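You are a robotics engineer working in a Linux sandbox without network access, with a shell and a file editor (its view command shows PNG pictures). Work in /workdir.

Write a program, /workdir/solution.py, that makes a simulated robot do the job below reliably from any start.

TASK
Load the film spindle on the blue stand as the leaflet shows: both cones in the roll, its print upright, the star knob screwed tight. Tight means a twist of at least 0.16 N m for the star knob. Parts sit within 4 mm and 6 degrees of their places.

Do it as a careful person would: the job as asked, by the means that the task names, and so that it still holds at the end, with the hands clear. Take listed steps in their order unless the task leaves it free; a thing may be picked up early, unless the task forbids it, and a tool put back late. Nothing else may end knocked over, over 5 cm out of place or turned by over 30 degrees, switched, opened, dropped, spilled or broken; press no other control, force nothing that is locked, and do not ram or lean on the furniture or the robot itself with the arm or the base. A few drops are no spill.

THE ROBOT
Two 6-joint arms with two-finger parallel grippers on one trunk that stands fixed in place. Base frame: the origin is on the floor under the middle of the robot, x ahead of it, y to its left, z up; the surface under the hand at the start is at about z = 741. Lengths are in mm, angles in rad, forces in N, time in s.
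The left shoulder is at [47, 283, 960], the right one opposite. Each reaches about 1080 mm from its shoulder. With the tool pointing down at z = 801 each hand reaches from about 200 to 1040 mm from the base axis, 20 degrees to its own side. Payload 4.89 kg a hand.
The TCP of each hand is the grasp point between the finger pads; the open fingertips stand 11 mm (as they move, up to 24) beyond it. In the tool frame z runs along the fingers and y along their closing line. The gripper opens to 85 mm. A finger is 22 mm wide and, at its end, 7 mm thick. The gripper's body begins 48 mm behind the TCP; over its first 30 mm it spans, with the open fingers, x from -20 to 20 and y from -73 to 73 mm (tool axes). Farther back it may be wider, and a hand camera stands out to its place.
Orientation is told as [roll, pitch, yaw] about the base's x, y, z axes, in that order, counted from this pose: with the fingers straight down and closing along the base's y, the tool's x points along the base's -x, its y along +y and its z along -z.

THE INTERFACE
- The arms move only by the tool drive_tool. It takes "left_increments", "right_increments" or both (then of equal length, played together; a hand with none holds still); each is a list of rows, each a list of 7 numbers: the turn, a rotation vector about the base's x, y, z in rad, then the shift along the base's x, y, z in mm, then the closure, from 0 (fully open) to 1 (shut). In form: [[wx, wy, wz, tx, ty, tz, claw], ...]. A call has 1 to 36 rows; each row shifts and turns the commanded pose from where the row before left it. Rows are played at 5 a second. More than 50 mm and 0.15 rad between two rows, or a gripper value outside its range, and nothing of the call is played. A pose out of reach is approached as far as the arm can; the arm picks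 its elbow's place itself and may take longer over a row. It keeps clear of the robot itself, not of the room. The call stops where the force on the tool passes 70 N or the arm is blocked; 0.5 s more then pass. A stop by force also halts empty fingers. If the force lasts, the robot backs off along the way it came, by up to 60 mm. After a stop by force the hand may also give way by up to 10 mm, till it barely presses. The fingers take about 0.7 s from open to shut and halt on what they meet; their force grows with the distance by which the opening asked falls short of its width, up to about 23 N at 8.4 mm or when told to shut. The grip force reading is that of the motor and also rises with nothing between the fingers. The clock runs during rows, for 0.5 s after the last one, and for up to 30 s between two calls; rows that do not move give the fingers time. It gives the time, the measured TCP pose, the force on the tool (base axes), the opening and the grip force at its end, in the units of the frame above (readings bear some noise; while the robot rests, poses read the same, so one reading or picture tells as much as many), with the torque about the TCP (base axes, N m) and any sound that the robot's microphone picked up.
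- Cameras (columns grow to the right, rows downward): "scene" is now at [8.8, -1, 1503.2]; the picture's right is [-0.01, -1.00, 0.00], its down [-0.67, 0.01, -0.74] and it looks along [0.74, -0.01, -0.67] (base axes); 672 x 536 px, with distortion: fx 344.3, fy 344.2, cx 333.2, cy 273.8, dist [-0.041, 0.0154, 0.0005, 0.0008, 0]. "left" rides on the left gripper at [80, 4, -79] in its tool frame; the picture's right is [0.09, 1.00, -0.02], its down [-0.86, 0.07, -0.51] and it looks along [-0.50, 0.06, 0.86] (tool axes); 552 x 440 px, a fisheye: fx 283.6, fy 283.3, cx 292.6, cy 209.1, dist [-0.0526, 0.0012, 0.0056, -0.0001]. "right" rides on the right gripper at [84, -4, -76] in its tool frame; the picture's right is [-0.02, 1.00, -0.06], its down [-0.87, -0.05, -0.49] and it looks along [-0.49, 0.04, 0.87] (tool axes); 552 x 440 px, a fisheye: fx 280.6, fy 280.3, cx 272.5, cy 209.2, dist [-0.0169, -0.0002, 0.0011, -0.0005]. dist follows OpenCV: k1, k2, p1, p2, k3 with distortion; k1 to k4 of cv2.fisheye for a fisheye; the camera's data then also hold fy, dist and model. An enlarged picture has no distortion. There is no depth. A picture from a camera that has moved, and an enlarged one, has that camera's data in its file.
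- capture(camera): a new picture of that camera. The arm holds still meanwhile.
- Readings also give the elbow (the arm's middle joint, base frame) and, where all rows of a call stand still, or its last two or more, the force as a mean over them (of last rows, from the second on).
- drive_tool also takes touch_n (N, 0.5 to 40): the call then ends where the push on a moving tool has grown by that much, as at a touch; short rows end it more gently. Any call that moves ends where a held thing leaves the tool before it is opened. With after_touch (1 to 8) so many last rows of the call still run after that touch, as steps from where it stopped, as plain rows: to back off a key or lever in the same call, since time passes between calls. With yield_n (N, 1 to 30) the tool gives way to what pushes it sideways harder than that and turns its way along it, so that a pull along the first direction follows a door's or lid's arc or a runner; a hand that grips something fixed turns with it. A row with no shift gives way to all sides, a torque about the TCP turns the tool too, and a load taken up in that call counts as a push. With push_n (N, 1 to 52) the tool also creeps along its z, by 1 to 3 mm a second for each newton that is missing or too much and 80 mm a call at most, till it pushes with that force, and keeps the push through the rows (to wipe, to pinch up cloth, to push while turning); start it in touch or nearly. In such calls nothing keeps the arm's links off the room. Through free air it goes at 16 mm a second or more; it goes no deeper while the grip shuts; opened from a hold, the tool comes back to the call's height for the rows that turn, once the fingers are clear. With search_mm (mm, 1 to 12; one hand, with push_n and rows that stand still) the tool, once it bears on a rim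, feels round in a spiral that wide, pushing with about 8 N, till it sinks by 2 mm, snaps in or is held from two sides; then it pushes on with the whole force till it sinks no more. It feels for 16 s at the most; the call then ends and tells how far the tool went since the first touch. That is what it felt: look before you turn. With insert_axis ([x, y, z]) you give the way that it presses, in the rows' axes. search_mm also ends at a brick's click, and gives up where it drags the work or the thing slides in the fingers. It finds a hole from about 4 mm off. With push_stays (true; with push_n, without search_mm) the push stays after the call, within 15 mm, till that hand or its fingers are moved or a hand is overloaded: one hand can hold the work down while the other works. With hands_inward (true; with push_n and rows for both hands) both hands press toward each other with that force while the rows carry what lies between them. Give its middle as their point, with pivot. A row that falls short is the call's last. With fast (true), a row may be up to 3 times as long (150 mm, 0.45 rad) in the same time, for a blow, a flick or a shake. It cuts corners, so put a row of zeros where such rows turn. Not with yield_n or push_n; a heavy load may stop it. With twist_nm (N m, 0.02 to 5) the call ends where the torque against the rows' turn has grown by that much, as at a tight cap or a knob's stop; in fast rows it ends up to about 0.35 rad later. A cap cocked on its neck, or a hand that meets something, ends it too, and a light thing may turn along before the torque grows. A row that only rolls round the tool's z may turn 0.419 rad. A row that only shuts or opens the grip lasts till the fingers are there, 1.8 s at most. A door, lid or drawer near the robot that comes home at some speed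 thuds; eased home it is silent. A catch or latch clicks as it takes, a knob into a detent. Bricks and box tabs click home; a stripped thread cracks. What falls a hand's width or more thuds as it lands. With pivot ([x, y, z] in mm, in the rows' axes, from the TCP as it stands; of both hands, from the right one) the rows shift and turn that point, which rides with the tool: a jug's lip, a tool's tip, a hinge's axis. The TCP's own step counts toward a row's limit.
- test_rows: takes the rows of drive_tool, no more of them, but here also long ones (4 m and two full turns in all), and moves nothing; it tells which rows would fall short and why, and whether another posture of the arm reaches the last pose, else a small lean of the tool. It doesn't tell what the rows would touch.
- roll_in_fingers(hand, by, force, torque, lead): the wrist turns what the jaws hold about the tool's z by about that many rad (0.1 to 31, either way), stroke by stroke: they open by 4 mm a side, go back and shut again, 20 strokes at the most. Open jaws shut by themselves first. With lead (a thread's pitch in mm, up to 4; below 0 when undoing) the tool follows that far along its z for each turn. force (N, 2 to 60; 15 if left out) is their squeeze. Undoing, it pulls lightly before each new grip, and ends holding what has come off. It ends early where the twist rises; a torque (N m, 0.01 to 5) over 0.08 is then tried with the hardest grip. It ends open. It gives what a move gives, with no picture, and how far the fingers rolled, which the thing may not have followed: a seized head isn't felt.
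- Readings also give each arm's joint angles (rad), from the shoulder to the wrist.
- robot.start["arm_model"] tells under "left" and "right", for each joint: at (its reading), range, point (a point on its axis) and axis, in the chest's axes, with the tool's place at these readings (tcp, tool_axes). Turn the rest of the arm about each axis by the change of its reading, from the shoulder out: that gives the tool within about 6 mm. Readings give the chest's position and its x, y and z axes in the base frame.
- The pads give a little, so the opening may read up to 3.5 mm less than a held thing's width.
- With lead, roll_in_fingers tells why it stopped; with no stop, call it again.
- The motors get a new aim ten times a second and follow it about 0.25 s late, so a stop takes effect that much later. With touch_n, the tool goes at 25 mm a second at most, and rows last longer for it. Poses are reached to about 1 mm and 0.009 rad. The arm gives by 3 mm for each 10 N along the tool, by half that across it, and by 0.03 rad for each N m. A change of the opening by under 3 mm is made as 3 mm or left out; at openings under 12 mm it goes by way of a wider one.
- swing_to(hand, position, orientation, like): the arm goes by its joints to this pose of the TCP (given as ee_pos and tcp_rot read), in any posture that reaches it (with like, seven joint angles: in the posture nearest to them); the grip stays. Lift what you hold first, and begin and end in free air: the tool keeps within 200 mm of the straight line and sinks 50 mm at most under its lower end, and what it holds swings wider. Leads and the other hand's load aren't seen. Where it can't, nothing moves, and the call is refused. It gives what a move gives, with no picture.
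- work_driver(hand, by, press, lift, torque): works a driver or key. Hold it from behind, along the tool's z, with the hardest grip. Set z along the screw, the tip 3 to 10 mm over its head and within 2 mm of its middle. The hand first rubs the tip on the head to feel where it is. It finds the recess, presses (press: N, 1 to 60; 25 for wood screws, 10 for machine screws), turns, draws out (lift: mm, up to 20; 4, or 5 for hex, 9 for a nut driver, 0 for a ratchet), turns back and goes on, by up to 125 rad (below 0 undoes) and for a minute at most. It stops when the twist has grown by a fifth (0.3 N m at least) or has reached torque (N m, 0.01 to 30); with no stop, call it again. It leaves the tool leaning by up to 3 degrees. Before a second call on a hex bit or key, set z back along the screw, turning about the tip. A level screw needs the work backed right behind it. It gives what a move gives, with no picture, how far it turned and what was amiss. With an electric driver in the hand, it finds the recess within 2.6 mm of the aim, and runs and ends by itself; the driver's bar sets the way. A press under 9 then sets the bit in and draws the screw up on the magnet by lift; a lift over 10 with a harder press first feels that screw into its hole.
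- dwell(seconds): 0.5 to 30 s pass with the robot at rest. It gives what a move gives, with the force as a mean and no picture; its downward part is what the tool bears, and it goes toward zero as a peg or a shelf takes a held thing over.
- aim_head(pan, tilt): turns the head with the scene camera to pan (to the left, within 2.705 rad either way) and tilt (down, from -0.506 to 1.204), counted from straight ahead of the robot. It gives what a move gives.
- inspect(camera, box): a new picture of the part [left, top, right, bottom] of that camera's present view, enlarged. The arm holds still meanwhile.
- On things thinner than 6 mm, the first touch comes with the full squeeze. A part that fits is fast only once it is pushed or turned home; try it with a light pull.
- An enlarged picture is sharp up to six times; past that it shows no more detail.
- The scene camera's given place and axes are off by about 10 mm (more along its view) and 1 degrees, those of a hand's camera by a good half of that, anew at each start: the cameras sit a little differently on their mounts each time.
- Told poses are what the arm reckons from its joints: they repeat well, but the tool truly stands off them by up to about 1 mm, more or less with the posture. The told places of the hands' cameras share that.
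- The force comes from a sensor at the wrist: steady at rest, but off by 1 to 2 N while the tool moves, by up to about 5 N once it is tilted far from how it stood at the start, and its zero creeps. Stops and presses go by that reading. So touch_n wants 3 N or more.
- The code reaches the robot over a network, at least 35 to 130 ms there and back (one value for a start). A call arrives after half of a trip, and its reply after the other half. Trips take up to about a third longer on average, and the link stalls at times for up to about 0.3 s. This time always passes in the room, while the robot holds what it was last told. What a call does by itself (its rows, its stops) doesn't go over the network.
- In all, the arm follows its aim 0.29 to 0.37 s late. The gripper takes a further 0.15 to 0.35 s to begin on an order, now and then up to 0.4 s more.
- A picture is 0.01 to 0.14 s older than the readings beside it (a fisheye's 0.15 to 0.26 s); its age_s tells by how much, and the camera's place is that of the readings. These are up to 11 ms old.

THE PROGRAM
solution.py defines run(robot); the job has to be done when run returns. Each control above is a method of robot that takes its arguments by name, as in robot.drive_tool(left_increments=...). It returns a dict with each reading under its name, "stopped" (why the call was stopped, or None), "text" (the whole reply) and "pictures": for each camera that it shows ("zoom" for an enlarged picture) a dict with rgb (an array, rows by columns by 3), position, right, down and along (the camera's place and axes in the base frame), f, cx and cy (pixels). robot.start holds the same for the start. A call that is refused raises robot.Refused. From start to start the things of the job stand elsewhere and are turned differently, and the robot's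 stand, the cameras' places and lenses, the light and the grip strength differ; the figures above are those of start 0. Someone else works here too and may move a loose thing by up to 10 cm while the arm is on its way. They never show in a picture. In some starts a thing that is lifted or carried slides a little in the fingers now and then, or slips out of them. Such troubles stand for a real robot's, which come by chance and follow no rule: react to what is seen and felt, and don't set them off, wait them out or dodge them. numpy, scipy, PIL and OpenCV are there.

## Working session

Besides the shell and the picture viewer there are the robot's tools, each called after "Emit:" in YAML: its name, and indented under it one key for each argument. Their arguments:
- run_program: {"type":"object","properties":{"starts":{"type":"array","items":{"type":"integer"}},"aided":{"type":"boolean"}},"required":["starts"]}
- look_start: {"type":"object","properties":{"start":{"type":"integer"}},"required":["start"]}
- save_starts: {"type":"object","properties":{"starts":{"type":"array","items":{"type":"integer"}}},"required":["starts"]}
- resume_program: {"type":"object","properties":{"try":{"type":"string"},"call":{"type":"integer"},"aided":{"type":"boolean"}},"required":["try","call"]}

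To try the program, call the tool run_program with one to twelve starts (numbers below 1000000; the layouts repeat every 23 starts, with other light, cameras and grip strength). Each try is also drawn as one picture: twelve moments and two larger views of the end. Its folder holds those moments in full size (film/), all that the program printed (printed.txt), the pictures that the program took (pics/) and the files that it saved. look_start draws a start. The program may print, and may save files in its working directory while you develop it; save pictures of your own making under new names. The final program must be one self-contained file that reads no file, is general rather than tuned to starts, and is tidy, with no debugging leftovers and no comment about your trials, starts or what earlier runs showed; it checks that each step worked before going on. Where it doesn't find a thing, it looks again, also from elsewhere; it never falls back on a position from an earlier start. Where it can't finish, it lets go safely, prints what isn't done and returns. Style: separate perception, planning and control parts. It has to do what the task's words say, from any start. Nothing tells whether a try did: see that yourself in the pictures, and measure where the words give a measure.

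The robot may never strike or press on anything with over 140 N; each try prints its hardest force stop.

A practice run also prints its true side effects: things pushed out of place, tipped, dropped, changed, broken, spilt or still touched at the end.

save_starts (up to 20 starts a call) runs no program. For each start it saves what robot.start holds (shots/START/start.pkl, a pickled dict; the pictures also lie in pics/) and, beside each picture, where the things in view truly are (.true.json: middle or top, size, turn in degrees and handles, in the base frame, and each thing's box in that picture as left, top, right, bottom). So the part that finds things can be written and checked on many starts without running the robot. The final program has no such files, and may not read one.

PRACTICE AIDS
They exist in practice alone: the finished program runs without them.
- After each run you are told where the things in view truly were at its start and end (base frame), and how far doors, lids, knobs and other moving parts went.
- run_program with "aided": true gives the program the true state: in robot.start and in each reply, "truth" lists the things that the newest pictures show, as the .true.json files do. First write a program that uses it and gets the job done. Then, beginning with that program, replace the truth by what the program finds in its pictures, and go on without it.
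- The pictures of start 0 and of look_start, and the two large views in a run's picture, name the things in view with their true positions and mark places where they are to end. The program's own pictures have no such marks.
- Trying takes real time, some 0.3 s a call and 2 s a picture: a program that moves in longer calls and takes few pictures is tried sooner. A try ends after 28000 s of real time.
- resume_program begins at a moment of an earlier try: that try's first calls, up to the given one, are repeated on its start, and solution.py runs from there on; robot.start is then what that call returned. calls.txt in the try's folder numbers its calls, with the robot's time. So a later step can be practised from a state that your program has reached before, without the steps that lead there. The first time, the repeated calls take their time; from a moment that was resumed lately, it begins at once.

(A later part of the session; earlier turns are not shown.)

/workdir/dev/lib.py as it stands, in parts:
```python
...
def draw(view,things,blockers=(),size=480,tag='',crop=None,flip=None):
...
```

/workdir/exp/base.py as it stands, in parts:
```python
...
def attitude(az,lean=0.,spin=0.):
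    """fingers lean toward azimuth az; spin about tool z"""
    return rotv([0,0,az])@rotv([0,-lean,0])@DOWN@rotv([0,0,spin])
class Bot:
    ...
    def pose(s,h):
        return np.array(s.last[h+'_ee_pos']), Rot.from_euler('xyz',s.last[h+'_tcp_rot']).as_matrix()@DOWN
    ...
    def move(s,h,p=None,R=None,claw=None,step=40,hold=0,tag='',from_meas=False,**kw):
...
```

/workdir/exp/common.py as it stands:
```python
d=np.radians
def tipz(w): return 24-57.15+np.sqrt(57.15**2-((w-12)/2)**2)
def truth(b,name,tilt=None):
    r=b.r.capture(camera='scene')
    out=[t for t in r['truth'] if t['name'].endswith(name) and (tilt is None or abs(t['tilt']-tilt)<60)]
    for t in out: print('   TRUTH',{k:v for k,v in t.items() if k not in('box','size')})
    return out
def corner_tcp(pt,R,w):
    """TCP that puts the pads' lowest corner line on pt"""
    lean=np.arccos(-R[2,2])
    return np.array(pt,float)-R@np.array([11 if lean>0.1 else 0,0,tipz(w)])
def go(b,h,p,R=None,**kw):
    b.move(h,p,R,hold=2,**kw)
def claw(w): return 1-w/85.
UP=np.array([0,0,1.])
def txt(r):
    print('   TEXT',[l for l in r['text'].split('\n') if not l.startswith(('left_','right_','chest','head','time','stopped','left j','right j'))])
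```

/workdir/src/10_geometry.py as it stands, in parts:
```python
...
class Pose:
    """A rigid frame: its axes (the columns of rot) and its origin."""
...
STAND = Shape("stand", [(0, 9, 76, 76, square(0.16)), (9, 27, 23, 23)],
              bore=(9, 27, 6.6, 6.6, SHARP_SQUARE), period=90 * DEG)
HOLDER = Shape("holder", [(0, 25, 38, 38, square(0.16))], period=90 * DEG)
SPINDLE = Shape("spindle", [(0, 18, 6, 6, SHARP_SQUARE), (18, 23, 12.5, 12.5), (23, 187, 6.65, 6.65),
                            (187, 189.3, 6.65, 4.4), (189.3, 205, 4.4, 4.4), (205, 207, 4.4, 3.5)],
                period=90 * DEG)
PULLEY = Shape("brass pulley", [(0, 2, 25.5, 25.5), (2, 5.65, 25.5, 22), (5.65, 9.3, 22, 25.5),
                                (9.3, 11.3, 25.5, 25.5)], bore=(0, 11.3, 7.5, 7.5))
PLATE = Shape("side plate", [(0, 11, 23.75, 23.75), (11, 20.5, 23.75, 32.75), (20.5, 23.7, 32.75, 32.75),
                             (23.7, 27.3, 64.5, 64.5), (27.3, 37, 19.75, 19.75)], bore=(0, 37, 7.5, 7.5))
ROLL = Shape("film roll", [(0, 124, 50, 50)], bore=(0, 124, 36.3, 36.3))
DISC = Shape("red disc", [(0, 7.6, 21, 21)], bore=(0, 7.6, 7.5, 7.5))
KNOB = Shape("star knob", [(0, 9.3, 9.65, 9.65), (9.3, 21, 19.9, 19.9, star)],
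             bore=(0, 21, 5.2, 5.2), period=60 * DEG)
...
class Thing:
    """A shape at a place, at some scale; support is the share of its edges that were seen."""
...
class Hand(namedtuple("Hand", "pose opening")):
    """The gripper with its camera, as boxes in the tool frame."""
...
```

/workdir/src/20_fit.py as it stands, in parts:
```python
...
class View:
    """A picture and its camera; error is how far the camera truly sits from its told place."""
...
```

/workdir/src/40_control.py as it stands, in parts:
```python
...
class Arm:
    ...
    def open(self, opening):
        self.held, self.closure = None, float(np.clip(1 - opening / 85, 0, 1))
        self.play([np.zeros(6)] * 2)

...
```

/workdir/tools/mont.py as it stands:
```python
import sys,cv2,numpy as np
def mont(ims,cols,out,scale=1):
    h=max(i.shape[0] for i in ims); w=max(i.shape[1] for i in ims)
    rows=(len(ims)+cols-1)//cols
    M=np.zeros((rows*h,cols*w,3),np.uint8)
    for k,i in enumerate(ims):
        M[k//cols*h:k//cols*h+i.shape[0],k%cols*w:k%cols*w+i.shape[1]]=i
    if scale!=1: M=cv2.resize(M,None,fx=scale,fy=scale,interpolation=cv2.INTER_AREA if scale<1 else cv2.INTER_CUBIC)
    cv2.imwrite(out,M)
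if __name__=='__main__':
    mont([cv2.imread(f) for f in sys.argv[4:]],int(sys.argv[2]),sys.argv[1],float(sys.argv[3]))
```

```bash
cd /workdir; d=$(ls -d runs/* | tail -1); grep -v '  mv' $d/trace.txt | cut -c1-210 | head -120
```

```text
[14]   fit 3 calibrate_hand<prepare stand sup 0.70 sc 0.995 at [711.1  65.1 741. ] d [-0.9  0.9  0. ] tilt [-0.1  0.1] yaw -29.8 | err [ 4.  -1.9  2.4] tilt 0 dyaw 0.2
[14]   fit 3 calibrate_hand<prepare stand sup 0.70 sc 0.995 at [711.1  65.  740.8] d [ 0.  -0.1 -0.2] tilt [-0.2  0.3] yaw -29.8 | err [ 4.1 -1.9  2.2] tilt 0 dyaw 0.2
[14] CAL 1 [ 0.2 -0.1 -0. ] [2.1 1.6 0.7] [709.8  66.7 741.4] -29.8 0.9923
[18]   fit 4 calibrate_hand<prepare stand sup 0.66 sc 0.997 at [705.4  64.7 741.4] d [-2.5  0.   0. ] tilt [-0.  -0.1] yaw -29.8 | err [-1.6 -2.3  2.8] tilt 0 dyaw 0.2
[18]   fit 4 calibrate_hand<prepare stand sup 0.66 sc 0.997 at [705.4  64.7 741.5] d [-0.   0.   0.1] tilt [ 0.1 -0.2] yaw -29.8 | err [-1.6 -2.3  2.9] tilt 0 dyaw 0.2
[18] CAL 2 [ 1.  -3.2 -1.4] [1.4 1.8 1. ] [706.4  68.6 744.3] -29.8 0.9830
[22]   fit 5 calibrate_hand<prepare stand sup 0.57 sc 0.961 at [699.2  69.6 744.3] d [ 0.9 -1.   0. ] tilt [-0.2 -0.2] yaw -29.7 | err [-7.8  2.5  5.3] tilt 0 dyaw 0.3
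[22]   fit 5 calibrate_hand<prepare stand sup 0.57 sc 0.961 at [699.2  69.5 744.3] d [ 0.  -0.1 -0. ] tilt [-0.3 -0.3] yaw -29.7 | err [-7.8  2.4  5.3] tilt 0 dyaw 0.3
[22] CAL 3 [ 2.4 -4.5  3.1] [ 2.3  0.3 -0.5] [706.9  67.8 738.3] -29.8 0.9872
[26]   fit 6 calibrate_hand<prepare stand sup 0.64 sc 0.987 at [706.9  67.9 738.3] d [-0.1  0.1  0. ] tilt [ 0.1 -0. ] yaw -29.9 | err [-0.1  0.9 -0.4] tilt 0 dyaw 0.1
[26]   fit 6 calibrate_hand<prepare stand sup 0.63 sc 0.987 at [706.9  67.9 738.3] d [-0. -0.  0.] tilt [ 0.2 -0. ] yaw -29.9 | err [-0.1  0.9 -0.4] tilt 0 dyaw 0.1
[26] CAL 4 [ 2.6 -4.7  2.9] [ 2.1 -0.1 -0.6] [706.9  67.9 738.2] -29.8 0.9877
[30]   fit 7 calibrate_hand<prepare stand sup 0.75 sc 0.989 at [706.3  68.1 738.2] d [-0.6  0.2  0. ] tilt [-0.2 -0.2] yaw -29.7 | err [-0.7  1.  -0.5] tilt 0 dyaw 0.3
[30]   fit 7 calibrate_hand<prepare stand sup 0.71 sc 0.989 at [706.5  68.  738.1] d [ 0.2 -0.1 -0.1] tilt [ 0.2 -0.6] yaw -29.8 | err [-0.5  0.8 -0.5] tilt 0 dyaw 0.2
[30] CAL 5 [ 3.1 -4.7  2.8] [ 1.7 -1.6  0.5] [706.9  67.8 738.5] -30.0 0.9873
[38]   fit 8 calibrate_hand<prepare stand sup 0.74 sc 1.015 at [711.1  61.1 738.5] d [0.2 1.2 0. ] tilt [-0.1  0.2] yaw -30.2 | err [ 4.1 -5.9  0.2] tilt 0 dyaw -0.2
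[38]   fit 8 calibrate_hand<prepare stand sup 0.74 sc 1.015 at [711.   61.1 738.6] d [-0.1 -0.   0.1] tilt [-0.1  0.5] yaw -30.2 | err [ 4.  -5.8  0.3] tilt 0 dyaw -0.2
[38] CAL 1 [ 0.2 -0.2  0.4] [-0.9  4.2  1.6] [709.3  63.4 742.5] -30.2 1.0024
[42]   fit 9 calibrate_hand<prepare stand sup 0.66 sc 1.008 at [704.6  64.4 742.5] d [-0.7  1.   0. ] tilt [-0. -0.] yaw -30.1 | err [-2.4 -2.6  4.1] tilt 0 dyaw -0.1
[42]   fit 9 calibrate_hand<prepare stand sup 0.66 sc 1.008 at [704.6  64.4 742.5] d [ 0. -0. -0.] tilt [0.  0.1] yaw -30.1 | err [-2.4 -2.6  4.1] tilt 0 dyaw -0.1
[42] CAL 2 [3.6 0.7 0.4] [-0.6  4.8  1.2] [707.4  66.9 745.7] -30.1 0.9930
[46]   fit 10 calibrate_hand<prepare stand sup 0.58 sc 0.978 at [700.9  63.7 745.7] d [1.5 0.8 0. ] tilt [-0.  -0.2] yaw -30.0 | err [-6.1 -3.4  6.9] tilt 0 dyaw -0.0
[46]   fit 10 calibrate_hand<prepare stand sup 0.58 sc 0.978 at [700.9  63.7 745.7] d [ 0.  0. -0.] tilt [-0.  -0.3] yaw -30.0 | err [-6.1 -3.3  6.9] tilt 0 dyaw -0.0
[46] CAL 3 [ 3.8 -1.5  6.6] [-0.1  5.4 -1. ] [707.4  66.7 738.8] -29.9 0.9943
[50]   fit 11 calibrate_hand<prepare stand sup 0.61 sc 0.999 at [706.8  67.3 738.8] d [-2.6  0.5  0. ] tilt [-0.2  0.1] yaw -29.9 | err [-0.3  0.3  0.3] tilt 0 dyaw 0.1
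[50]   fit 11 calibrate_hand<prepare stand sup 0.60 sc 0.999 at [706.7  67.2 738.8] d [-0.  -0.1  0. ] tilt [-0.3  0. ] yaw -30.0 | err [-0.3  0.2  0.3] tilt 0 dyaw 0.0
[50] CAL 4 [ 3.4 -1.8  7. ] [-0.3  6.4 -1.3] [707.1  66.7 739. ] -29.8 0.9924
[54]   fit 12 calibrate_hand<prepare stand sup 0.72 sc 0.993 at [707.4  67.  739. ] d [-1.8  0.3  0. ] tilt [ 0.1 -0. ] yaw -29.8 | err [0.4 0.  0.4] tilt 0 dyaw 0.2
[54]   fit 12 calibrate_hand<prepare stand sup 0.72 sc 0.993 at [707.4  67.  739. ] d [-0.  0. -0.] tilt [ 0.1 -0. ] yaw -29.8 | err [0.4 0.  0.4] tilt 0 dyaw 0.2
[54] CAL 5 [ 3.4 -2.   7.1] [-0.4  6.3 -1.3] [707.2  66.8 738.9] -29.8 0.9923
[59] PLAN spindle [934.7 165.2 745.8] ['left', 0, 42, 1, -24]
[65]   fit 15 take_in<take holder sup 0.93 sc 0.991 at [932.9 165.  738.9] d [ 2.2 -0.1  0. ] tilt [-0. -0.] yaw -6.8 | err [-1.1  0.   0.3] tilt 0 dyaw 0.2
[65]   fit 15 take_in<take spindle sup 0.52 sc 0.991 at [932.9 165.  745.8] d [-0. -0.  0.] tilt [0.  0.1] yaw -6.8 | err [-1.   0.2 -0.6] tilt 0 dyaw 4.2
[68]   fit 16 take<attempt holder sup 0.82 sc 0.985 at [934.2 165.7 738.1] d [ 1.3  0.7 -0.3] tilt [ 0.1 -0. ] yaw -6.9 | err [ 0.3  0.7 -0.6] tilt 0 dyaw 0.1
[68]   fit 16 take<attempt spindle sup 0.81 sc 0.985 at [934.7 165.7 745. ] d [ 0.5 -0.   0. ] tilt [ 0.2 -0. ] yaw -6.9 | err [ 1.   0.6 -2.1] tilt 0 dyaw 4.1
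[82]   fit 17 measure_load<start_on spindle sup 0.87 sc 0.985 at [707.7  66.6 782.2] d [ 0.3 -0.2 -0.5] tilt [-0.6  0.4] yaw -29.4 | err [ 0.7  0.3 -2.9] tilt 0 dyaw 4.6
[82]   fit 17 measure_load<start_on spindle sup 0.89 sc 0.985 at [707.9  66.5 782.2] d [ 0.5 -0.3 -0.5] tilt [-1.1  0.6] yaw -29.7 | err [ 0.   0.6 -2.9] tilt 0 dyaw 4.3
[82]   fit 17 measure_axis<start_on stand sup 0.63 sc 0.987 at [707.4  68.  738.3] d [ 0.5  0.1 -0.2] tilt [-0.2  0.1] yaw -30.0 | err [ 0.3  1.  -0.4] tilt 0 dyaw 0.0
[90]   fit 18 measure_load<start_on spindle sup 0.82 sc 0.985 at [708.   67.9 771.6] d [ 0.1 -0.4 -0.4] tilt [-0.2  0.2] yaw -29.5 | err [-0.4  1.2 -3.5] tilt 1 dyaw 4.5
[90]   fit 18 measure_load<start_on spindle sup 0.81 sc 0.985 at [708.1  67.8 771.6] d [ 0.2 -0.5 -0.5] tilt [-0.4  0.3] yaw -29.7 | err [-0.6  1.3 -3.5] tilt 1 dyaw 4.3
[90]   fit 18 measure_axis<start_on stand sup 0.70 sc 0.987 at [707.9  67.8 737.5] d [ 1.  -0.  -0.9] tilt [-0.2  0.1] yaw -29.9 | err [ 0.9  0.8 -1.1] tilt 0 dyaw 0.1
[98]   fit 19 measure_load<start_on spindle sup 0.84 sc 0.985 at [707.2  67.9 772.8] d [-0.2 -0.   0.6] tilt [0.3 0.2] yaw -29.4 | err [-0.3  1.2 -2.3] tilt 1 dyaw 5.6
[98]   fit 19 measure_load<start_on spindle sup 0.84 sc 0.985 at [707.2  67.9 772.8] d [-0.2  0.   0.7] tilt [0.2 0.2] yaw -29.4 | err [-0.5  1.3 -2.2] tilt 1 dyaw 5.6
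[98]   fit 19 measure_axis<start_on stand sup 0.68 sc 0.987 at [707.9  67.7 738. ] d [ 1.1 -0.2 -0.5] tilt [-0.2  0.1] yaw -30.0 | err [ 0.9  0.7 -0.7] tilt 0 dyaw -0.0
[115]   fit 20 measure_fitted<check_fitted spindle sup 0.85 sc 0.987 at [707.2  68.  747. ] d [ 0.4  0.2 -0.3] tilt [ 0.1 -0. ] yaw -30.0 | err [ 0.3  1.  -1.8] tilt 0 dyaw 2.0
[115]   fit 20 measure_fitted<check_fitted spindle sup 0.55 sc 0.987 at [706.9  68.1 752.4] d [ 0.1  0.2 -2. ] tilt [-0.1  0. ] yaw -29.9 | err [-0.2  1.1  3.5] tilt 0 dyaw 2.1
[120] PLAN brass pulley [760.6 233.5 738.9] ['left', 0, 42, 1, -15]
[126]   fit 23 take_in<take brass pulley sup 0.81 sc 0.989 at [760.5 233.3 738.9] d [-2.2 -0.2  0. ] tilt [-0. -0.]  | err [-0.5  0.3 -0.5] tilt 0 
[129]   fit 24 take<attempt brass pulley sup 0.86 sc 0.989 at [760.2 233.7 737.9] d [-0.2  0.4 -0.5] tilt [-0.1 -0. ]  | err [-0.8  0.7 -1.5] tilt 0 
[140]   fit 25 measure_load<start_on brass pulley sup 0.72 sc 0.989 at [708.1  68.  969. ] d [ 0.9  0.  -0.2] tilt [-0.4  0.2]  | err [ 0.1  1.  -1.4] tilt 0 
[140]   fit 25 measure_load<start_on brass pulley sup 0.54 sc 0.989 at [714.6  66.  964.9] d [ 7.4 -2.  -4.4] tilt [ 6.6 -1.8]  | err [ 7.2 -1.2 -5.6] tilt 0 
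[160]   fit 26 measure_fitted<check_fitted brass pulley sup 0.97 sc 0.987 at [706.4  67.7 770.7] d [-0.5 -0.2  0.6] tilt [-0.4  0.3]  | err [-0.6  0.7 -0.7] tilt 0 
[160]   fit 26 measure_fitted<check_fitted brass pulley sup 0.97 sc 0.987 at [706.3  67.7 770.8] d [-0.5 -0.1 -6.3] tilt [-0.4  0.2]  | err [-0.7  0.7 -0.7] tilt 0 
[165] PLAN lower plate [674.2 352.4 738.9] ['left', 0, 42, 1, -15]
[170]   fit 29 take_in<take side plate sup 0.48 sc 0.949 at [666.7 351.1 738.9] d [0.5 0.6 0. ] tilt [0.1 0.1]  | err [-8.3 -0.9 -0.6] tilt 0 
[170]   fit 29 take_in<take side plate sup 0.66 sc 0.987 at [674.2 351.8 738.9] d [-0.  -0.7  0. ] tilt [-0.   0.1]  | err [-0.8 -0.3  0.1] tilt 0 
[173]   fit 30 take<attempt side plate sup 0.69 sc 0.985 at [674.6 351.8 737.8] d [ 0.4  0.  -0.7] tilt [-0.1  0. ]  | err [-0.3 -0.2 -1. ] tilt 0 
[184]   fit 31 measure_load<start_on side plate sup 0.68 sc 0.985 at [706.4  67.8 969.6] d [-0.2  0.2 -0.2] tilt [-0.1  0. ]  | err [-0.6  0.8 -1.1] tilt 0 
[184]   fit 31 measure_load<start_on side plate sup 0.68 sc 0.985 at [706.4  67.8 969.6] d [-0.2  0.2 -0.2] tilt [-0.1  0. ]  | err [-0.6  0.8 -1.1] tilt 0 
[206]   fit 32 measure_fitted<check_fitted side plate sup 0.76 sc 0.987 at [707.1  67.6 781.3] d [ 0.2 -0.2 -0.2] tilt [-0.1 -0. ]  | err [ 0.1  0.6 -1.5] tilt 0 
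[206]   fit 32 measure_fitted<check_fitted side plate sup 0.78 sc 0.987 at [707.   67.7 781.4] d [ 0.1 -0.2 -7.1] tilt [-0.1 -0. ]  | err [ 0.   0.7 -1.4] tilt 0 
[210] PLAN film roll [ 923.1 -125.8  738.9] ['right', 15, 42, -1, 15]
[216]   fit 35 take_in<take film roll sup 0.92 sc 0.986 at [ 921.3 -125.4  738.9] d [0.2 0.4 0. ] tilt [ 0.1 -0. ]  | err [-0.5 -0.4  0. ] tilt 0 
[216]   fit 35 take_in<take film roll sup 0.11 sc 0.993 at [966.6 -45.  738.9] d [-0.5  2.8  0. ] tilt [-0.   0.2]  | err [44.6 80.2  0.5] tilt 0 
[216]   fit 35 take_in<take film roll sup 0.12 sc 1.013 at [1034.    13.   738.9] d [2.8 0.8 0. ] tilt [0.2 0.2]  | err [112.2 138.2   1.7] tilt 0 
[220]   fit 36 take<attempt film roll sup 0.82 sc 0.990 at [ 921.6 -125.4  738.7] d [ 0.2  0.  -0.2] tilt [0.2 0.1]  | err [-0.2 -0.3  0.1] tilt 0 
[231]   fit 37 measure_load<start_on film roll sup 0.72 sc 0.990 at [705.2  63.6 970.1] d [-3.2 -2.7 -0. ] tilt [0.9 1. ]  | err [ 1.2  0.6 -0.5] tilt 0 
[231]   fit 37 measure_load<start_on film roll sup 0.81 sc 0.990 at [705.3  63.8 971.5] d [-3.1 -2.5  1.3] tilt [-0.3 -0.5]  | err [-0.  -0.7  0.8] tilt 0 
[233]   fit 38 measure_load<start_on film roll sup 0.84 sc 0.990 at [706.4  67.3 959.5] d [ 0.  -0.2 -0.2] tilt [ 0.2 -0.2]  | err [-0.4 -1.   0.8] tilt 0 
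[233]   fit 38 measure_load<start_on film roll sup 0.84 sc 0.990 at [706.4  67.2 959.5] d [ 0.  -0.2 -0.2] tilt [ 0.2 -0.2]  | err [-0.4 -1.   0.8] tilt 0 
[252]   fit 39 measure_fitted<check_fitted film roll sup 0.87 sc 0.992 at [707.   69.4 795.1] d [-0.2  2.7 -0.4] tilt [-0.8  4.1]  | err [ 1.1 -0.1 -0.6] tilt 4 
[252]   fit 39 measure_fitted<check_fitted film roll sup 0.35 sc 0.992 at [705.2  68.2 801.5] d [-2.   1.4 -0.9] tilt [-2.2  2.5]  | err [-2.2 -3.1  6. ] tilt 4 
[255]   fit 40 measure_fitted<check_fitted film roll sup 0.90 sc 0.992 at [706.8  69.9 794.8] d [-0.4  3.1 -0.6] tilt [-1.   4.2]  | err [ 0.8  0.4 -0.8] tilt 4 
[255]   fit 40 measure_fitted<check_fitted film roll sup 0.90 sc 0.992 at [706.8  69.9 794.9] d [-0.4  3.1 -7.6] tilt [-1.   4.2]  | err [ 0.8  0.4 -0.8] tilt 4 
[255] TROUBLE the film roll does not sit in its place
[265]   fit 43 take_in<search film roll sup 0.11 sc 0.996 at [961.9  18.2 738.9] d [ 1.1 -0.9  0. ] tilt [ 0.1 -0.1]  | err [257.  -55.9 -56.4] tilt 4 
[265]   fit 43 take_in<search film roll sup 0.13 sc 0.969 at [1028.   -42.7  738.9] d [-0.7 -1.8  0. ] tilt [-0.  -0.1]  | err [ 322.9 -116.7  -58. ] tilt 4 
[265]   fit 43 take_in<search film roll sup 0.16 sc 1.029 at [1032.2   44.8  738.9] d [ 1.5 -4.3  0. ] tilt [ 0.2 -0.2]  | err [327.3 -29.5 -54.3] tilt 4 
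[274]   fit 44 take_in<search film roll sup 0.08 sc 0.994 at [966.3  -0.6 738.9] d [1.6 0.3 0. ] tilt [0.2 0. ]  | err [261.5 -74.6 -56.5] tilt 4 
[281]   fit 46 take_in<search film roll sup 0.09 sc 1.022 at [1156.3 -518.7  738.9] d [2.3 1.3 0. ] tilt [0.2 0.1]  | err [ 451.5 -592.6  -54.8] tilt 4 
[284]   fit 47 take_in<search film roll sup 0.29 sc 1.003 at [741.4 148.3 738.9] d [-0.6  0.3  0. ] tilt [-0.1 -0.1]  | err [ 36.3  74.3 -56. ] tilt 4 
[284]   fit 47 take_in<search film roll sup 0.08 sc 0.995 at [906.2 -52.1 738.9] d [ 0.2 -0.1  0. ] tilt [ 0. -0.]  | err [ 201.2 -126.1  -56.5] tilt 4 
[287] TROUBLE the right arm did not get where it should (it fell short)
[297]   fit 50 take_in<search film roll sup 0.11 sc 1.003 at [961.7  17.8 738.9] d [ 1.  -1.3  0. ] tilt [ 0.1 -0.1]  | err [256.8 -56.3 -55.9] tilt 4 
[297]   fit 50 take_in<search film roll sup 0.14 sc 0.970 at [1028.1  -42.5  738.9] d [-0.6 -1.6  0. ] tilt [-0.  -0.1]  | err [ 323.1 -116.6  -58. ] tilt 4 
[297]   fit 50 take_in<search film roll sup 0.17 sc 1.027 at [1031.9   46.2  738.9] d [ 1.2 -5.   0. ] tilt [ 0.1 -0.3]  | err [327.  -28.1 -54.4] tilt 4 
[306]   fit 51 take_in<search film roll sup 0.06 sc 1.001 at [964.4  -0.2 738.9] d [1.7 0.6 0. ] tilt [0.1 0. ]  | err [259.6 -74.2 -56.1] tilt 4 
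[313]   fit 53 take_in<search film roll sup 0.08 sc 1.019 at [1155.7 -518.4  738.9] d [1.7 1.6 0. ] tilt [0.1 0.1]  | err [ 450.9 -592.3  -54.9] tilt 4 
[317]   fit 54 take_in<search film roll sup 0.32 sc 1.005 at [741.4 148.3 738.9] d [-0.6  0.3  0. ] tilt [-0.1 -0. ]  | err [ 36.3  74.3 -55.8] tilt 4 
[317]   fit 54 take_in<search film roll sup 0.08 sc 0.995 at [908.4 -52.2 738.9] d [ 0.4 -0.2  0. ] tilt [ 0. -0.]  | err [ 203.4 -126.3  -56.4] tilt 4 
[319] TROUBLE the right arm did not get where it should (it fell short)
[330]   fit 57 take_in<search film roll sup 0.10 sc 0.995 at [962.4  17.9 738.9] d [ 1.7 -1.2  0. ] tilt [ 0.2 -0.1]  | err [257.6 -56.2 -56.4] tilt 4 
[330]   fit 57 take_in<search film roll sup 0.13 sc 0.965 at [1027.6  -41.   738.9] d [-1.1 -0.1  0. ] tilt [-0.1  0. ]  | err [ 322.6 -114.9  -58.3] tilt 4 
[330]   fit 57 take_in<search film roll sup 0.19 sc 0.965 at [1030.6   43.7  738.9] d [-0.1 -5.4  0. ] tilt [ 0.  -0.2]  | err [325.6 -30.4 -58.3] tilt 4 
[338]   fit 58 take_in<search film roll sup 0.06 sc 0.996 at [965.9  -0.3 738.9] d [1.2 0.6 0. ] tilt [0.1 0. ]  | err [261.  -74.2 -56.4] tilt 4 
[345]   fit 60 take_in<search film roll sup 0.09 sc 1.017 at [1156.3 -518.7  738.9] d [2.3 1.3 0. ] tilt [0.2 0.1]  | err [ 451.5 -592.6  -55. ] tilt 4 
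[349]   fit 61 take_in<search film roll sup 0.29 sc 1.004 at [741.5 148.3 738.9] d [-0.5  0.3  0. ] tilt [-0.1 -0. ]  | err [ 36.4  74.3 -55.9] tilt 4 
[349]   fit 61 take_in<search film roll sup 0.08 sc 0.999 at [906.6 -52.  738.9] d [0.6 0.  0. ] tilt [0.1 0. ]  | err [ 201.7 -126.   -56.2] tilt 4 
[352] TROUBLE the right arm did not get where it should (it fell short)
[362]   fit 64 take_in<search film roll sup 0.12 sc 1.004 at [961.5  17.5 738.9] d [ 0.8 -1.6  0. ] tilt [ 0.1 -0.1]  | err [256.5 -56.6 -55.9] tilt 4 
[362]   fit 64 take_in<search film roll sup 0.17 sc 0.988 at [1027.4  -43.6  738.9] d [-1.3 -2.7  0. ] tilt [-0.1 -0.2]  | err [ 322.3 -117.8  -56.9] tilt 4 
[362]   fit 64 take_in<search film roll sup 0.16 sc 0.965 at [1030.2   45.4  738.9] d [-0.5 -5.7  0. ] tilt [ 0.  -0.3]  | err [325.2 -28.9 -58.3] tilt 4 
[370]   fit 65 take_in<search film roll sup 0.06 sc 0.996 at [965.9  -0.5 738.9] d [1.2 0.4 0. ] tilt [0.1 0. ]  | err [261.1 -74.5 -56.4] tilt 4 
[377]   fit 67 take_in<search film roll sup 0.10 sc 1.022 at [1156.4 -519.3  738.9] d [2.4 0.7 0. ] tilt [0.2 0. ]  | err [ 451.6 -593.2  -54.7] tilt 4 
[381]   fit 68 take_in<search film roll sup 0.30 sc 0.998 at [741.2 148.4 738.9] d [-0.8  0.4  0. ] tilt [-0.1 -0. ]  | err [ 36.1  74.4 -56.3] tilt 4 
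[381]   fit 68 take_in<search film roll sup 0.07 sc 0.997 at [906.2 -51.9 738.9] d [0.2 0.1 0. ] tilt [0. 0.]  | err [ 201.2 -125.9  -56.3] tilt 4 
[384] TROUBLE the right arm did not get where it should (it fell short)
[394]   fit 71 take_in<search film roll sup 0.11 sc 0.999 at [962.1  18.4 738.9] d [ 1.4 -0.7  0. ] tilt [ 0.1 -0. ]  | err [257.3 -55.6 -56.2] tilt 4 
[394]   fit 71 take_in<search film roll sup 0.13 sc 0.968 at [1027.9  -40.3  738.9] d [-0.8  0.6  0. ] tilt [-0.1  0.1]  | err [ 322.9 -114.3  -58.1] tilt 4 
[394]   fit 71 take_in<search film roll sup 0.16 sc 1.020 at [1032.8   46.9  738.9] d [ 2.1 -4.2  0. ] tilt [ 0.2 -0.3]  | err [328.  -27.4 -54.9] tilt 4 
[402]   fit 72 take_in<search film roll sup 0.07 sc 1.001 at [966.4  -0.7 738.9] d [1.7 0.2 0. ] tilt [0.1 0. ]  | err [261.6 -74.6 -56.1] tilt 4 
[410]   fit 74 take_in<search film roll sup 0.09 sc 1.022 at [1156.5 -519.2  738.9] d [2.5 0.8 0. ] tilt [0.2 0. ]  | err [ 451.7 -593.2  -54.8] tilt 4 
[413]   fit 75 take_in<search film roll sup 0.31 sc 1.003 at [741.3 148.3 738.9] d [-0.7  0.3  0. ] tilt [-0.1 -0. ]  | err [ 36.2  74.3 -55.9] tilt 4 
[413]   fit 75 take_in<search film roll sup 0.07 sc 0.995 at [908.2 -51.9 738.9] d [0.2 0.1 0. ] tilt [0. 0.]  | err [ 203.2 -125.9  -56.4] tilt 4 
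[416] TROUBLE the right arm did not get where it should (it fell short)
[416] TROUBLE the film roll could not be fitted
[420] END
```

```bash
cd /workdir && wc -l src/*; d=runs/016_start13; awk -F'[][]' '($2>=82&&$2<=110)||($2>=143&&$2<=155)||($2>=224&&$2<=250)||($2>=284&&$2<=287)' $d/trace.txt | grep '  mv' | cut -c1-190; cat > dev/show.py <<'X'
from lib import *
SH={s.name:s for s in (STAND,HOLDER,SPINDLE,PULLEY,PLATE,ROLL,DISC,KNOB)}
def dec(e): return Hand(Pose(e[1],e[2]),e[3]) if e[0]=='hand' else Thing(SH[e[0]],Pose(e[1],e[2]),e[3],e[4])
def load(d):
    L=pickle.load(open(glob.glob(f'/workdir/runs/*{d}/log.pkl')[-1] if '/' not in d else d,'rb'))
    return L
def view(l):
    P=dict(l['pic']); P['rgb']=cv2.imdecode(P['rgb'],1); v=View(P)
    if l['fits']: v.camera=Pose(*l['fits'][0]['cam'])
    return v
if __name__=='__main__':
    ims=[]; size=int(os.environ.get('S',480))
    for a in sys.argv[1:]:
        if 'start' in a: L=load(a); continue
        l=L[int(a)]; best={}
        for f in l['fits']:
            if f['fit'][0] in SH and f['fit'][4]>=best.get(f['fit'][0],[0]*5)[4]: best[f['fit'][0]]=f['fit']
        hd=[dec(b) for f in l['fits'][:1] for b in f['blockers'] if b[0]=='hand']
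        ims.append(draw(view(l),[] if os.environ.get('RAW') else [dec(e) for e in best.values()],hd,size,f"{a} {l['tag'][:22]} "+' '.join(f'{e[4]:.2f}' for e in best.values())))
    mont(ims,min(len(ims),1920//size),'/workdir/my/m1.png')
X
python3 dev/show.py 016_start13 17 19 20 25 31 32 38 39
```

```text
  287 src/10_geometry.py
  141 src/20_fit.py
  143 src/22_find.py
   21 src/24_calib.py
   38 src/26_bench.py
  164 src/30_plan.py
  123 src/40_control.py
  367 src/50_job.py
 1284 total
[82]   mv travel<start_on l 25  p [699.8, 70.2, 921.3] r [-0.004, -0.736, -0.412] F [-0.9, 0.0, -2.7] Tz 0.04 w 12.8  
[83]   mv start_on<attempt l 3  p [700.7, 71.7, 911.4] r [0.001, -0.724, -0.424] F [-0.4, -0.1, -1.8] Tz 0.04 w 12.8  
[84]   mv start_on<attempt l 3  p [700.8, 70.4, 911.3] r [0.001, -0.724, -0.424] F [-0.6, 0.5, -2.2] Tz -0.01 w 12.8  
[86]   mv start_on<attempt l 3  p [700.7, 70.5, 911.3] r [0.001, -0.724, -0.424] F [-0.6, 0.6, -2.4] Tz -0.02 w 12.8  
[89]   mv start_on<attempt l 15 {'touch_n': 3.5} p [700.4, 70.5, 902.6] r [0.002, -0.724, -0.433] F [-0.3, 0.3, 0.8] Tz -0.03 w 12.8 stopped in row 13 (left hand): the 
[90]   mv start_on<attempt l 3  p [701.3, 70.7, 911.2] r [0.002, -0.724, -0.424] F [-0.7, 0.0, -3.2] Tz 0.04 w 12.8  
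[92]   mv start_on<attempt l 3  p [701.6, 70.7, 911.7] r [-0.004, -0.716, -0.43] F [-0.7, 0.6, -2.8] Tz -0.04 w 12.8  
[93]   mv start_on<attempt l 3  p [701.6, 70.7, 912.0] r [0.002, -0.722, -0.433] F [-0.4, 0.4, -3.0] Tz -0.02 w 12.8  
[94]   mv start_on<attempt l 3  p [701.9, 69.4, 911.3] r [0.002, -0.722, -0.433] F [-0.9, 0.0, -2.7] Tz 0.04 w 12.8  
[97]   mv start_on<attempt l 14 {'touch_n': 3.5} p [701.5, 70.4, 902.5] r [0.011, -0.719, -0.438] F [-0.3, -0.3, 0.2] Tz 0.03 w 12.8 stopped in row 12 (left hand): the 
[98]   mv start_on<attempt l 3  p [701.9, 70.7, 911.8] r [-0.002, -0.716, -0.431] F [-1.0, 0.2, -3.1] Tz 0.03 w 12.8  
[100]   mv start_on<attempt l 3  p [701.9, 69.3, 910.9] r [0.004, -0.723, -0.386] F [-0.7, 0.2, -2.4] Tz 0.0 w 12.8  
[101]   mv start_on<attempt l 3  p [703.4, 69.2, 911.0] r [0.009, -0.714, -0.396] F [-0.8, 0.3, -3.4] Tz 0.01 w 12.8  
[103]   mv start_on<attempt l 3  p [702.5, 70.1, 911.7] r [-0.002, -0.715, -0.389] F [-0.5, 0.0, -2.8] Tz 0.02 w 12.8  
[106]   mv start_on<attempt l 15 {'touch_n': 3.5} p [702.4, 69.9, 897.4] r [0.002, -0.723, -0.391] F [-0.7, 0.1, -2.2] Tz 0.03 w 12.8  
[108]   mv slide_home<attempt l 5 {'touch_n': 6} p [701.8, 69.8, 885.6] r [0.003, -0.729, -0.393] F [-1.3, -0.2, 0.1] Tz 0.07 w 12.8 stopped in row 5 (left hand): the  
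[110]   mv let_go<attempt l 2  p [701.8, 69.8, 885.6] r [0.003, -0.728, -0.393] F [-1.1, 0.0, -0.3] Tz 0.04 w 28.4  
[144]   mv start_on<attempt l 12 {'touch_n': 3.5} p [701.2, 69.3, 951.1] r [0.007, -0.726, -0.265] F [-0.4, 0.4, -1.3] Tz 0.0 w 50.8  
[152]   mv slide_home<attempt l 33 {'touch_n': 6} p [701.6, 68.6, 795.2] r [0.005, -0.732, -0.263] F [-0.6, 0.5, 0.3] Tz -0.01 w 50.8 stopped in row 33 (left hand): the 
[153]   mv let_go<attempt l 2  p [701.6, 68.6, 795.2] r [0.005, -0.732, -0.263] F [-0.7, 0.5, -0.1] Tz -0.02 w 67.7  
[155]   mv let_go<attempt l 6  p [701.7, 68.7, 829.8] r [0.005, -0.732, -0.263] F [-0.6, 0.4, -1.0] Tz -0.03 w 67.7  
[225]   mv take<attempt r 7 {'touch_n': 4} p [924.6, -167.1, 861.4] r [0.003, -0.737, 0.26] F [-1.5, 0.5, 1.3] Tz -0.08 w 42.5  
[227]   mv take<attempt r 3  p [924.1, -166.5, 862.4] r [0.0, -0.737, 0.264] F [-1.0, 1.4, 3.7] Tz -0.05 w 21.6  
[231]   mv travel<start_on r 20  p [711.0, 24.9, 1093.8] r [0.001, -0.737, 0.262] F [-1.7, 0.4, -3.1] Tz -0.07 w 21.6  
[233]   mv start_on<attempt r 3  p [712.9, 29.5, 1082.3] r [-0.007, -0.728, 0.267] F [-1.8, 0.5, -3.0] Tz -0.09 w 21.6  
[234]   mv start_on<attempt r 3  p [714.3, 29.1, 1083.0] r [-0.007, -0.729, 0.267] F [-2.2, 0.6, -3.2] Tz -0.1 w 21.6  
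[237]   mv start_on<attempt r 12 {'touch_n': 3.5} p [712.9, 28.8, 1050.7] r [-0.014, -0.728, 0.272] F [-1.8, 0.8, -3.0] Tz -0.1 w 21.6  
[244]   mv slide_home<attempt r 29 {'touch_n': 6} p [713.3, 29.1, 919.0] r [-0.01, -0.729, 0.27] F [-1.7, 0.5, -1.3] Tz -0.1 w 21.6 stopped in row 29 (right hand): th 
[245]   mv let_go<attempt r 2  p [713.3, 29.1, 919.1] r [-0.01, -0.729, 0.269] F [-2.1, 0.6, 1.2] Tz -0.13 w 37.3  
[247]   mv let_go<attempt r 6  p [712.9, 28.9, 954.0] r [-0.01, -0.729, 0.27] F [-1.8, 0.7, 0.6] Tz -0.11 w 37.6  
[249]   mv attempt<fit r 2  p [713.1, 28.4, 954.0] r [-0.01, -0.729, 0.269] F [-0.7, -1.5, 1.5] Tz -0.13 w 85.1  
[284]   mv travel<face r 13  p [609.3, -140.4, 1046.4] r [-0.003, -0.091, 0.253] F [-0.1, 0.3, 0.0] Tz 0.0 w 85.1  
[287]   mv travel<face r 11  p [897.9, -137.6, 1046.0] r [-0.002, -0.092, 0.183] F [-0.4, 0.1, 0.0] Tz 0.0 w 85.1  
```

View /workdir/my/m1.png

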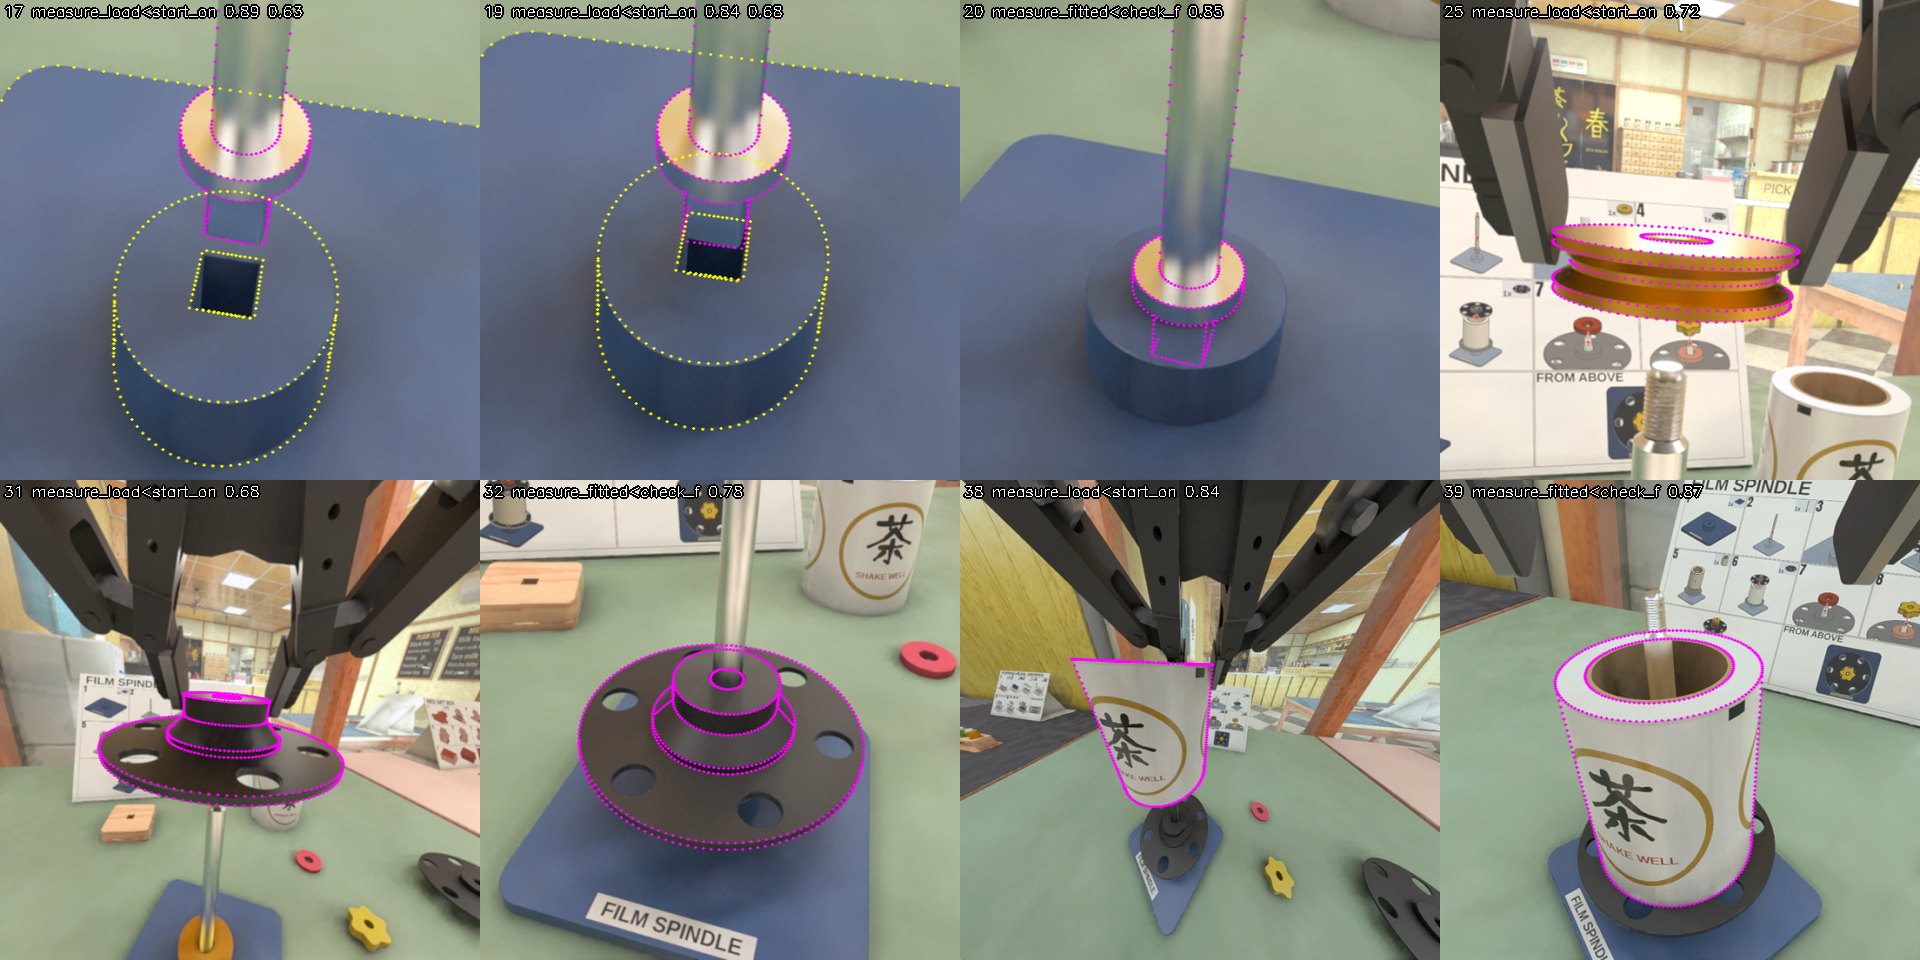

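```bash
cd /workdir && cat > exp/e10.py <<'X'
def run(robot):
    b=Bot(robot); h='left'; R=attitude(d(-20),d(42)); p0=np.array([700,70,960.])
    b.move('right',[470,-500,1090]); b.move(h,p0+[0,0,60],R); b.move(h,p0,R,hold=2)
    cp=p0.copy(); cr=np.zeros(3)
    def st(w,t,n=1):
        nonlocal cp,cr
        b.last=robot.drive_tool(left_increments=[[*(np.array(w)/n),*(np.array(t)/n),0]]*n+[[0]*7]*2); cp=cp+t; cr=cr+w
        p,Q=b.pose(h); return p-p0, Rot.from_matrix(Q@R.T).as_rotvec()*1000
    for k in (0,1):
        out=[]
        for s in [1]*8+[-1]*12+[1]*4:
            p,r=st([0,0,0],np.eye(3)[k]*0.3*s); out.append(f'{(cp-p0)[k]:.1f}:{p[k]:.1f}/{r[1-k]:.0f}')
        print('xy'[k],*out)
    for k in (0,1,2):
        out=[]
        for s in [1]*6+[-1]*10+[1]*4:
            p,r=st(np.eye(3)[k]*0.003*s,np.zeros(3)); out.append(f'{cr[k]*1000:.0f}:{r[k]:.0f}')
        print('rot',k,*out)
    for s in [-2]*6+[2]*6+[-2]*3:
        p,r=st([0,0,0],np.array([0,0,s])); print((cp-p0)[2],np.round(p-(cp-p0),1),np.round(r))
X
cat exp/base.py exp/common.py exp/e10.py > solution.py
```

```text
(no output)
```

Emit:
run_program:
  starts: [13]
  aided: true

```text
start 13: the program ran to its end; ended at 166 s after 126 calls; force stops 0; side effects: none; picture: runs/017_start13/film.png
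truly, at the start (base frame, mm): spindle middle [934.0, 165.0, 849.0], turned -101.0 degrees; brass pulley middle [761.0, 233.0, 745.0], turned -120.0 degrees; side plate middle [675.0, 352.0, 757.0], turned -165.0 degrees; printed film roll middle [922.0, -125.0, 800.0], turned 146.0 degrees; side plate middle [694.0, -323.0, 757.0], turned -96.0 degrees; red brake disc middle [800.0, -124.0, 743.0], turned 178.0 degrees; star knob middle [695.0, -126.0, 749.0], turned -96.0 degrees; loading stand middle [707.0, 67.0, 752.0], turned -120.0 degrees
truly, at the end (base frame, mm): spindle middle [934.0, 165.0, 849.0], turned -101.0 degrees; brass pulley middle [761.0, 233.0, 745.0], turned -120.0 degrees; side plate middle [675.0, 352.0, 757.0], turned -165.0 degrees; printed film roll middle [922.0, -125.0, 800.0], turned 146.0 degrees; side plate middle [694.0, -323.0, 757.0], turned -96.0 degrees; red brake disc middle [800.0, -124.0, 743.0], turned 178.0 degrees; star knob middle [695.0, -126.0, 749.0], turned -96.0 degrees; loading stand middle [707.0, 67.0, 752.0], turned -120.0 degrees; spindle holder middle [934.0, 165.0, 751.0], turned -97.0 degrees; film spindle leaflet middle [1118.0, 87.0, 868.0], turned -91.0 degrees
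[2.5]  ->[ 470. -500. 1090.] right p=[469.8, -500.1, 1089.7] r=[0.002, 0.0, -0.002] F=[-0.1, 0.8, -0.3] T=[-0.12, -0.01, -0.01] w=85.1 g=0.1 stop=None {}
[4.8]  ->[ 700.   70. 1020.] left p=[699.6, 70.2, 1019.7] r=[0.0, -0.731, -0.346] F=[-0.8, 0.7, -0.1] T=[-0.09, -0.11, -0.05] w=85.1 g=0.1 stop=None {}
[6.2]  ->[700.  70. 960.] left p=[699.7, 70.2, 960.0] r=[-0.002, -0.733, -0.345] F=[-0.4, 0.2, 0.0] T=[-0.01, -0.06, 0.0] w=85.1 g=0.0 stop=None {}
x 0.3:-0.3/1 0.6:-0.3/1 0.9:0.8/1 1.2:0.8/1 1.5:0.8/1 1.8:1.8/1 2.1:1.8/1 2.4:1.8/1 2.1:1.8/1 1.8:1.8/1 1.5:1.8/1 1.2:0.7/1 0.9:0.7/1 0.6:0.7/1 0.3:-0.3/1 0.0:-0.2/1 -0.3:-0.2/1 -0.6:-0.2/1 -0.9:-1.1/1 -1.2:-1.1/1 -0.9:-1.1/1 -0.6:-1.1/1 -0.3:0.0/1 0.0:0.0/1
y 0.3:0.2/-1 0.6:0.2/-1 0.9:1.3/-1 1.2:1.3/-1 1.5:1.3/-1 1.8:1.3/-1 2.1:2.2/-1 2.4:2.2/-1 2.1:2.2/-1 1.8:2.2/-1 1.5:1.2/-1 1.2:1.2/-1 0.9:1.2/-1 0.6:0.4/-1 0.3:0.5/-1 0.0:0.5/-1 -0.3:-0.6/-1 -0.6:-0.5/-1 -0.9:-0.5/-1 -1.2:-0.5/-1 -0.9:-0.5/-1 -0.6:-0.5/-1 -0.3:-0.5/-1 0.0:0.4/-1
rot 0 3:-1 6:8 9:8 12:8 15:17 18:17 15:17 12:7 9:8 6:8 3:-1 0:-1 -3:-1 -6:-9 -9:-9 -12:-9 -9:-9 -6:-9 -3:-9 -0:-1
rot 1 3:1 6:1 9:10 12:10 15:10 18:18 15:18 12:10 9:10 6:10 3:0 0:0 -3:0 -6:-7 -9:-7 -12:-7 -9:-7 -6:-7 -3:-7 -0:1
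rot 2 3:2 6:2 9:11 12:11 15:11 18:20 15:20 12:11 9:11 6:11 3:2 0:2 -3:2 -6:-6 -9:-6 -12:-6 -9:-6 -6:-6 -3:-6 -0:2
-2.0 [-0.2 -0.2 -0.3] [-1.  1.  2.]
-4.0 [-0.3 -0.1 -0.3] [-1.  1.  2.]
-6.0 [-0.5  0.  -0.2] [-1.  1.  2.]
-8.0 [-0.4 -0.1 -0.4] [-1.  1.  2.]
-10.0 [-0.5  0.1 -0.2] [-1.  1.  2.]
-12.0 [-0.4  0.  -0.4] [-1.  1.  2.]
-10.0 [-0.4  0.1 -0.5] [-1.  1.  2.]
-8.0 [-0.5 -0.1 -0.2] [-1.  1.  2.]
-6.0 [-0.3 -0.3 -0.3] [-1.  1.  2.]
-4.0 [-0.6  0.1 -0.1] [-1.  1.  2.]
-2.0 [-0.4 -0.1 -0.3] [-1.  1.  2.]
0.0 [-0.4  0.1 -0.3] [-1.  1.  2.]
-2.0 [-0.5  0.  -0.4] [-1.  1.  2.]
-4.0 [-0.6  0.  -0.6] [-1.  1.  2.]
-6.0 [-0.2  0.1 -0.4] [-1.  1.  2.]
```

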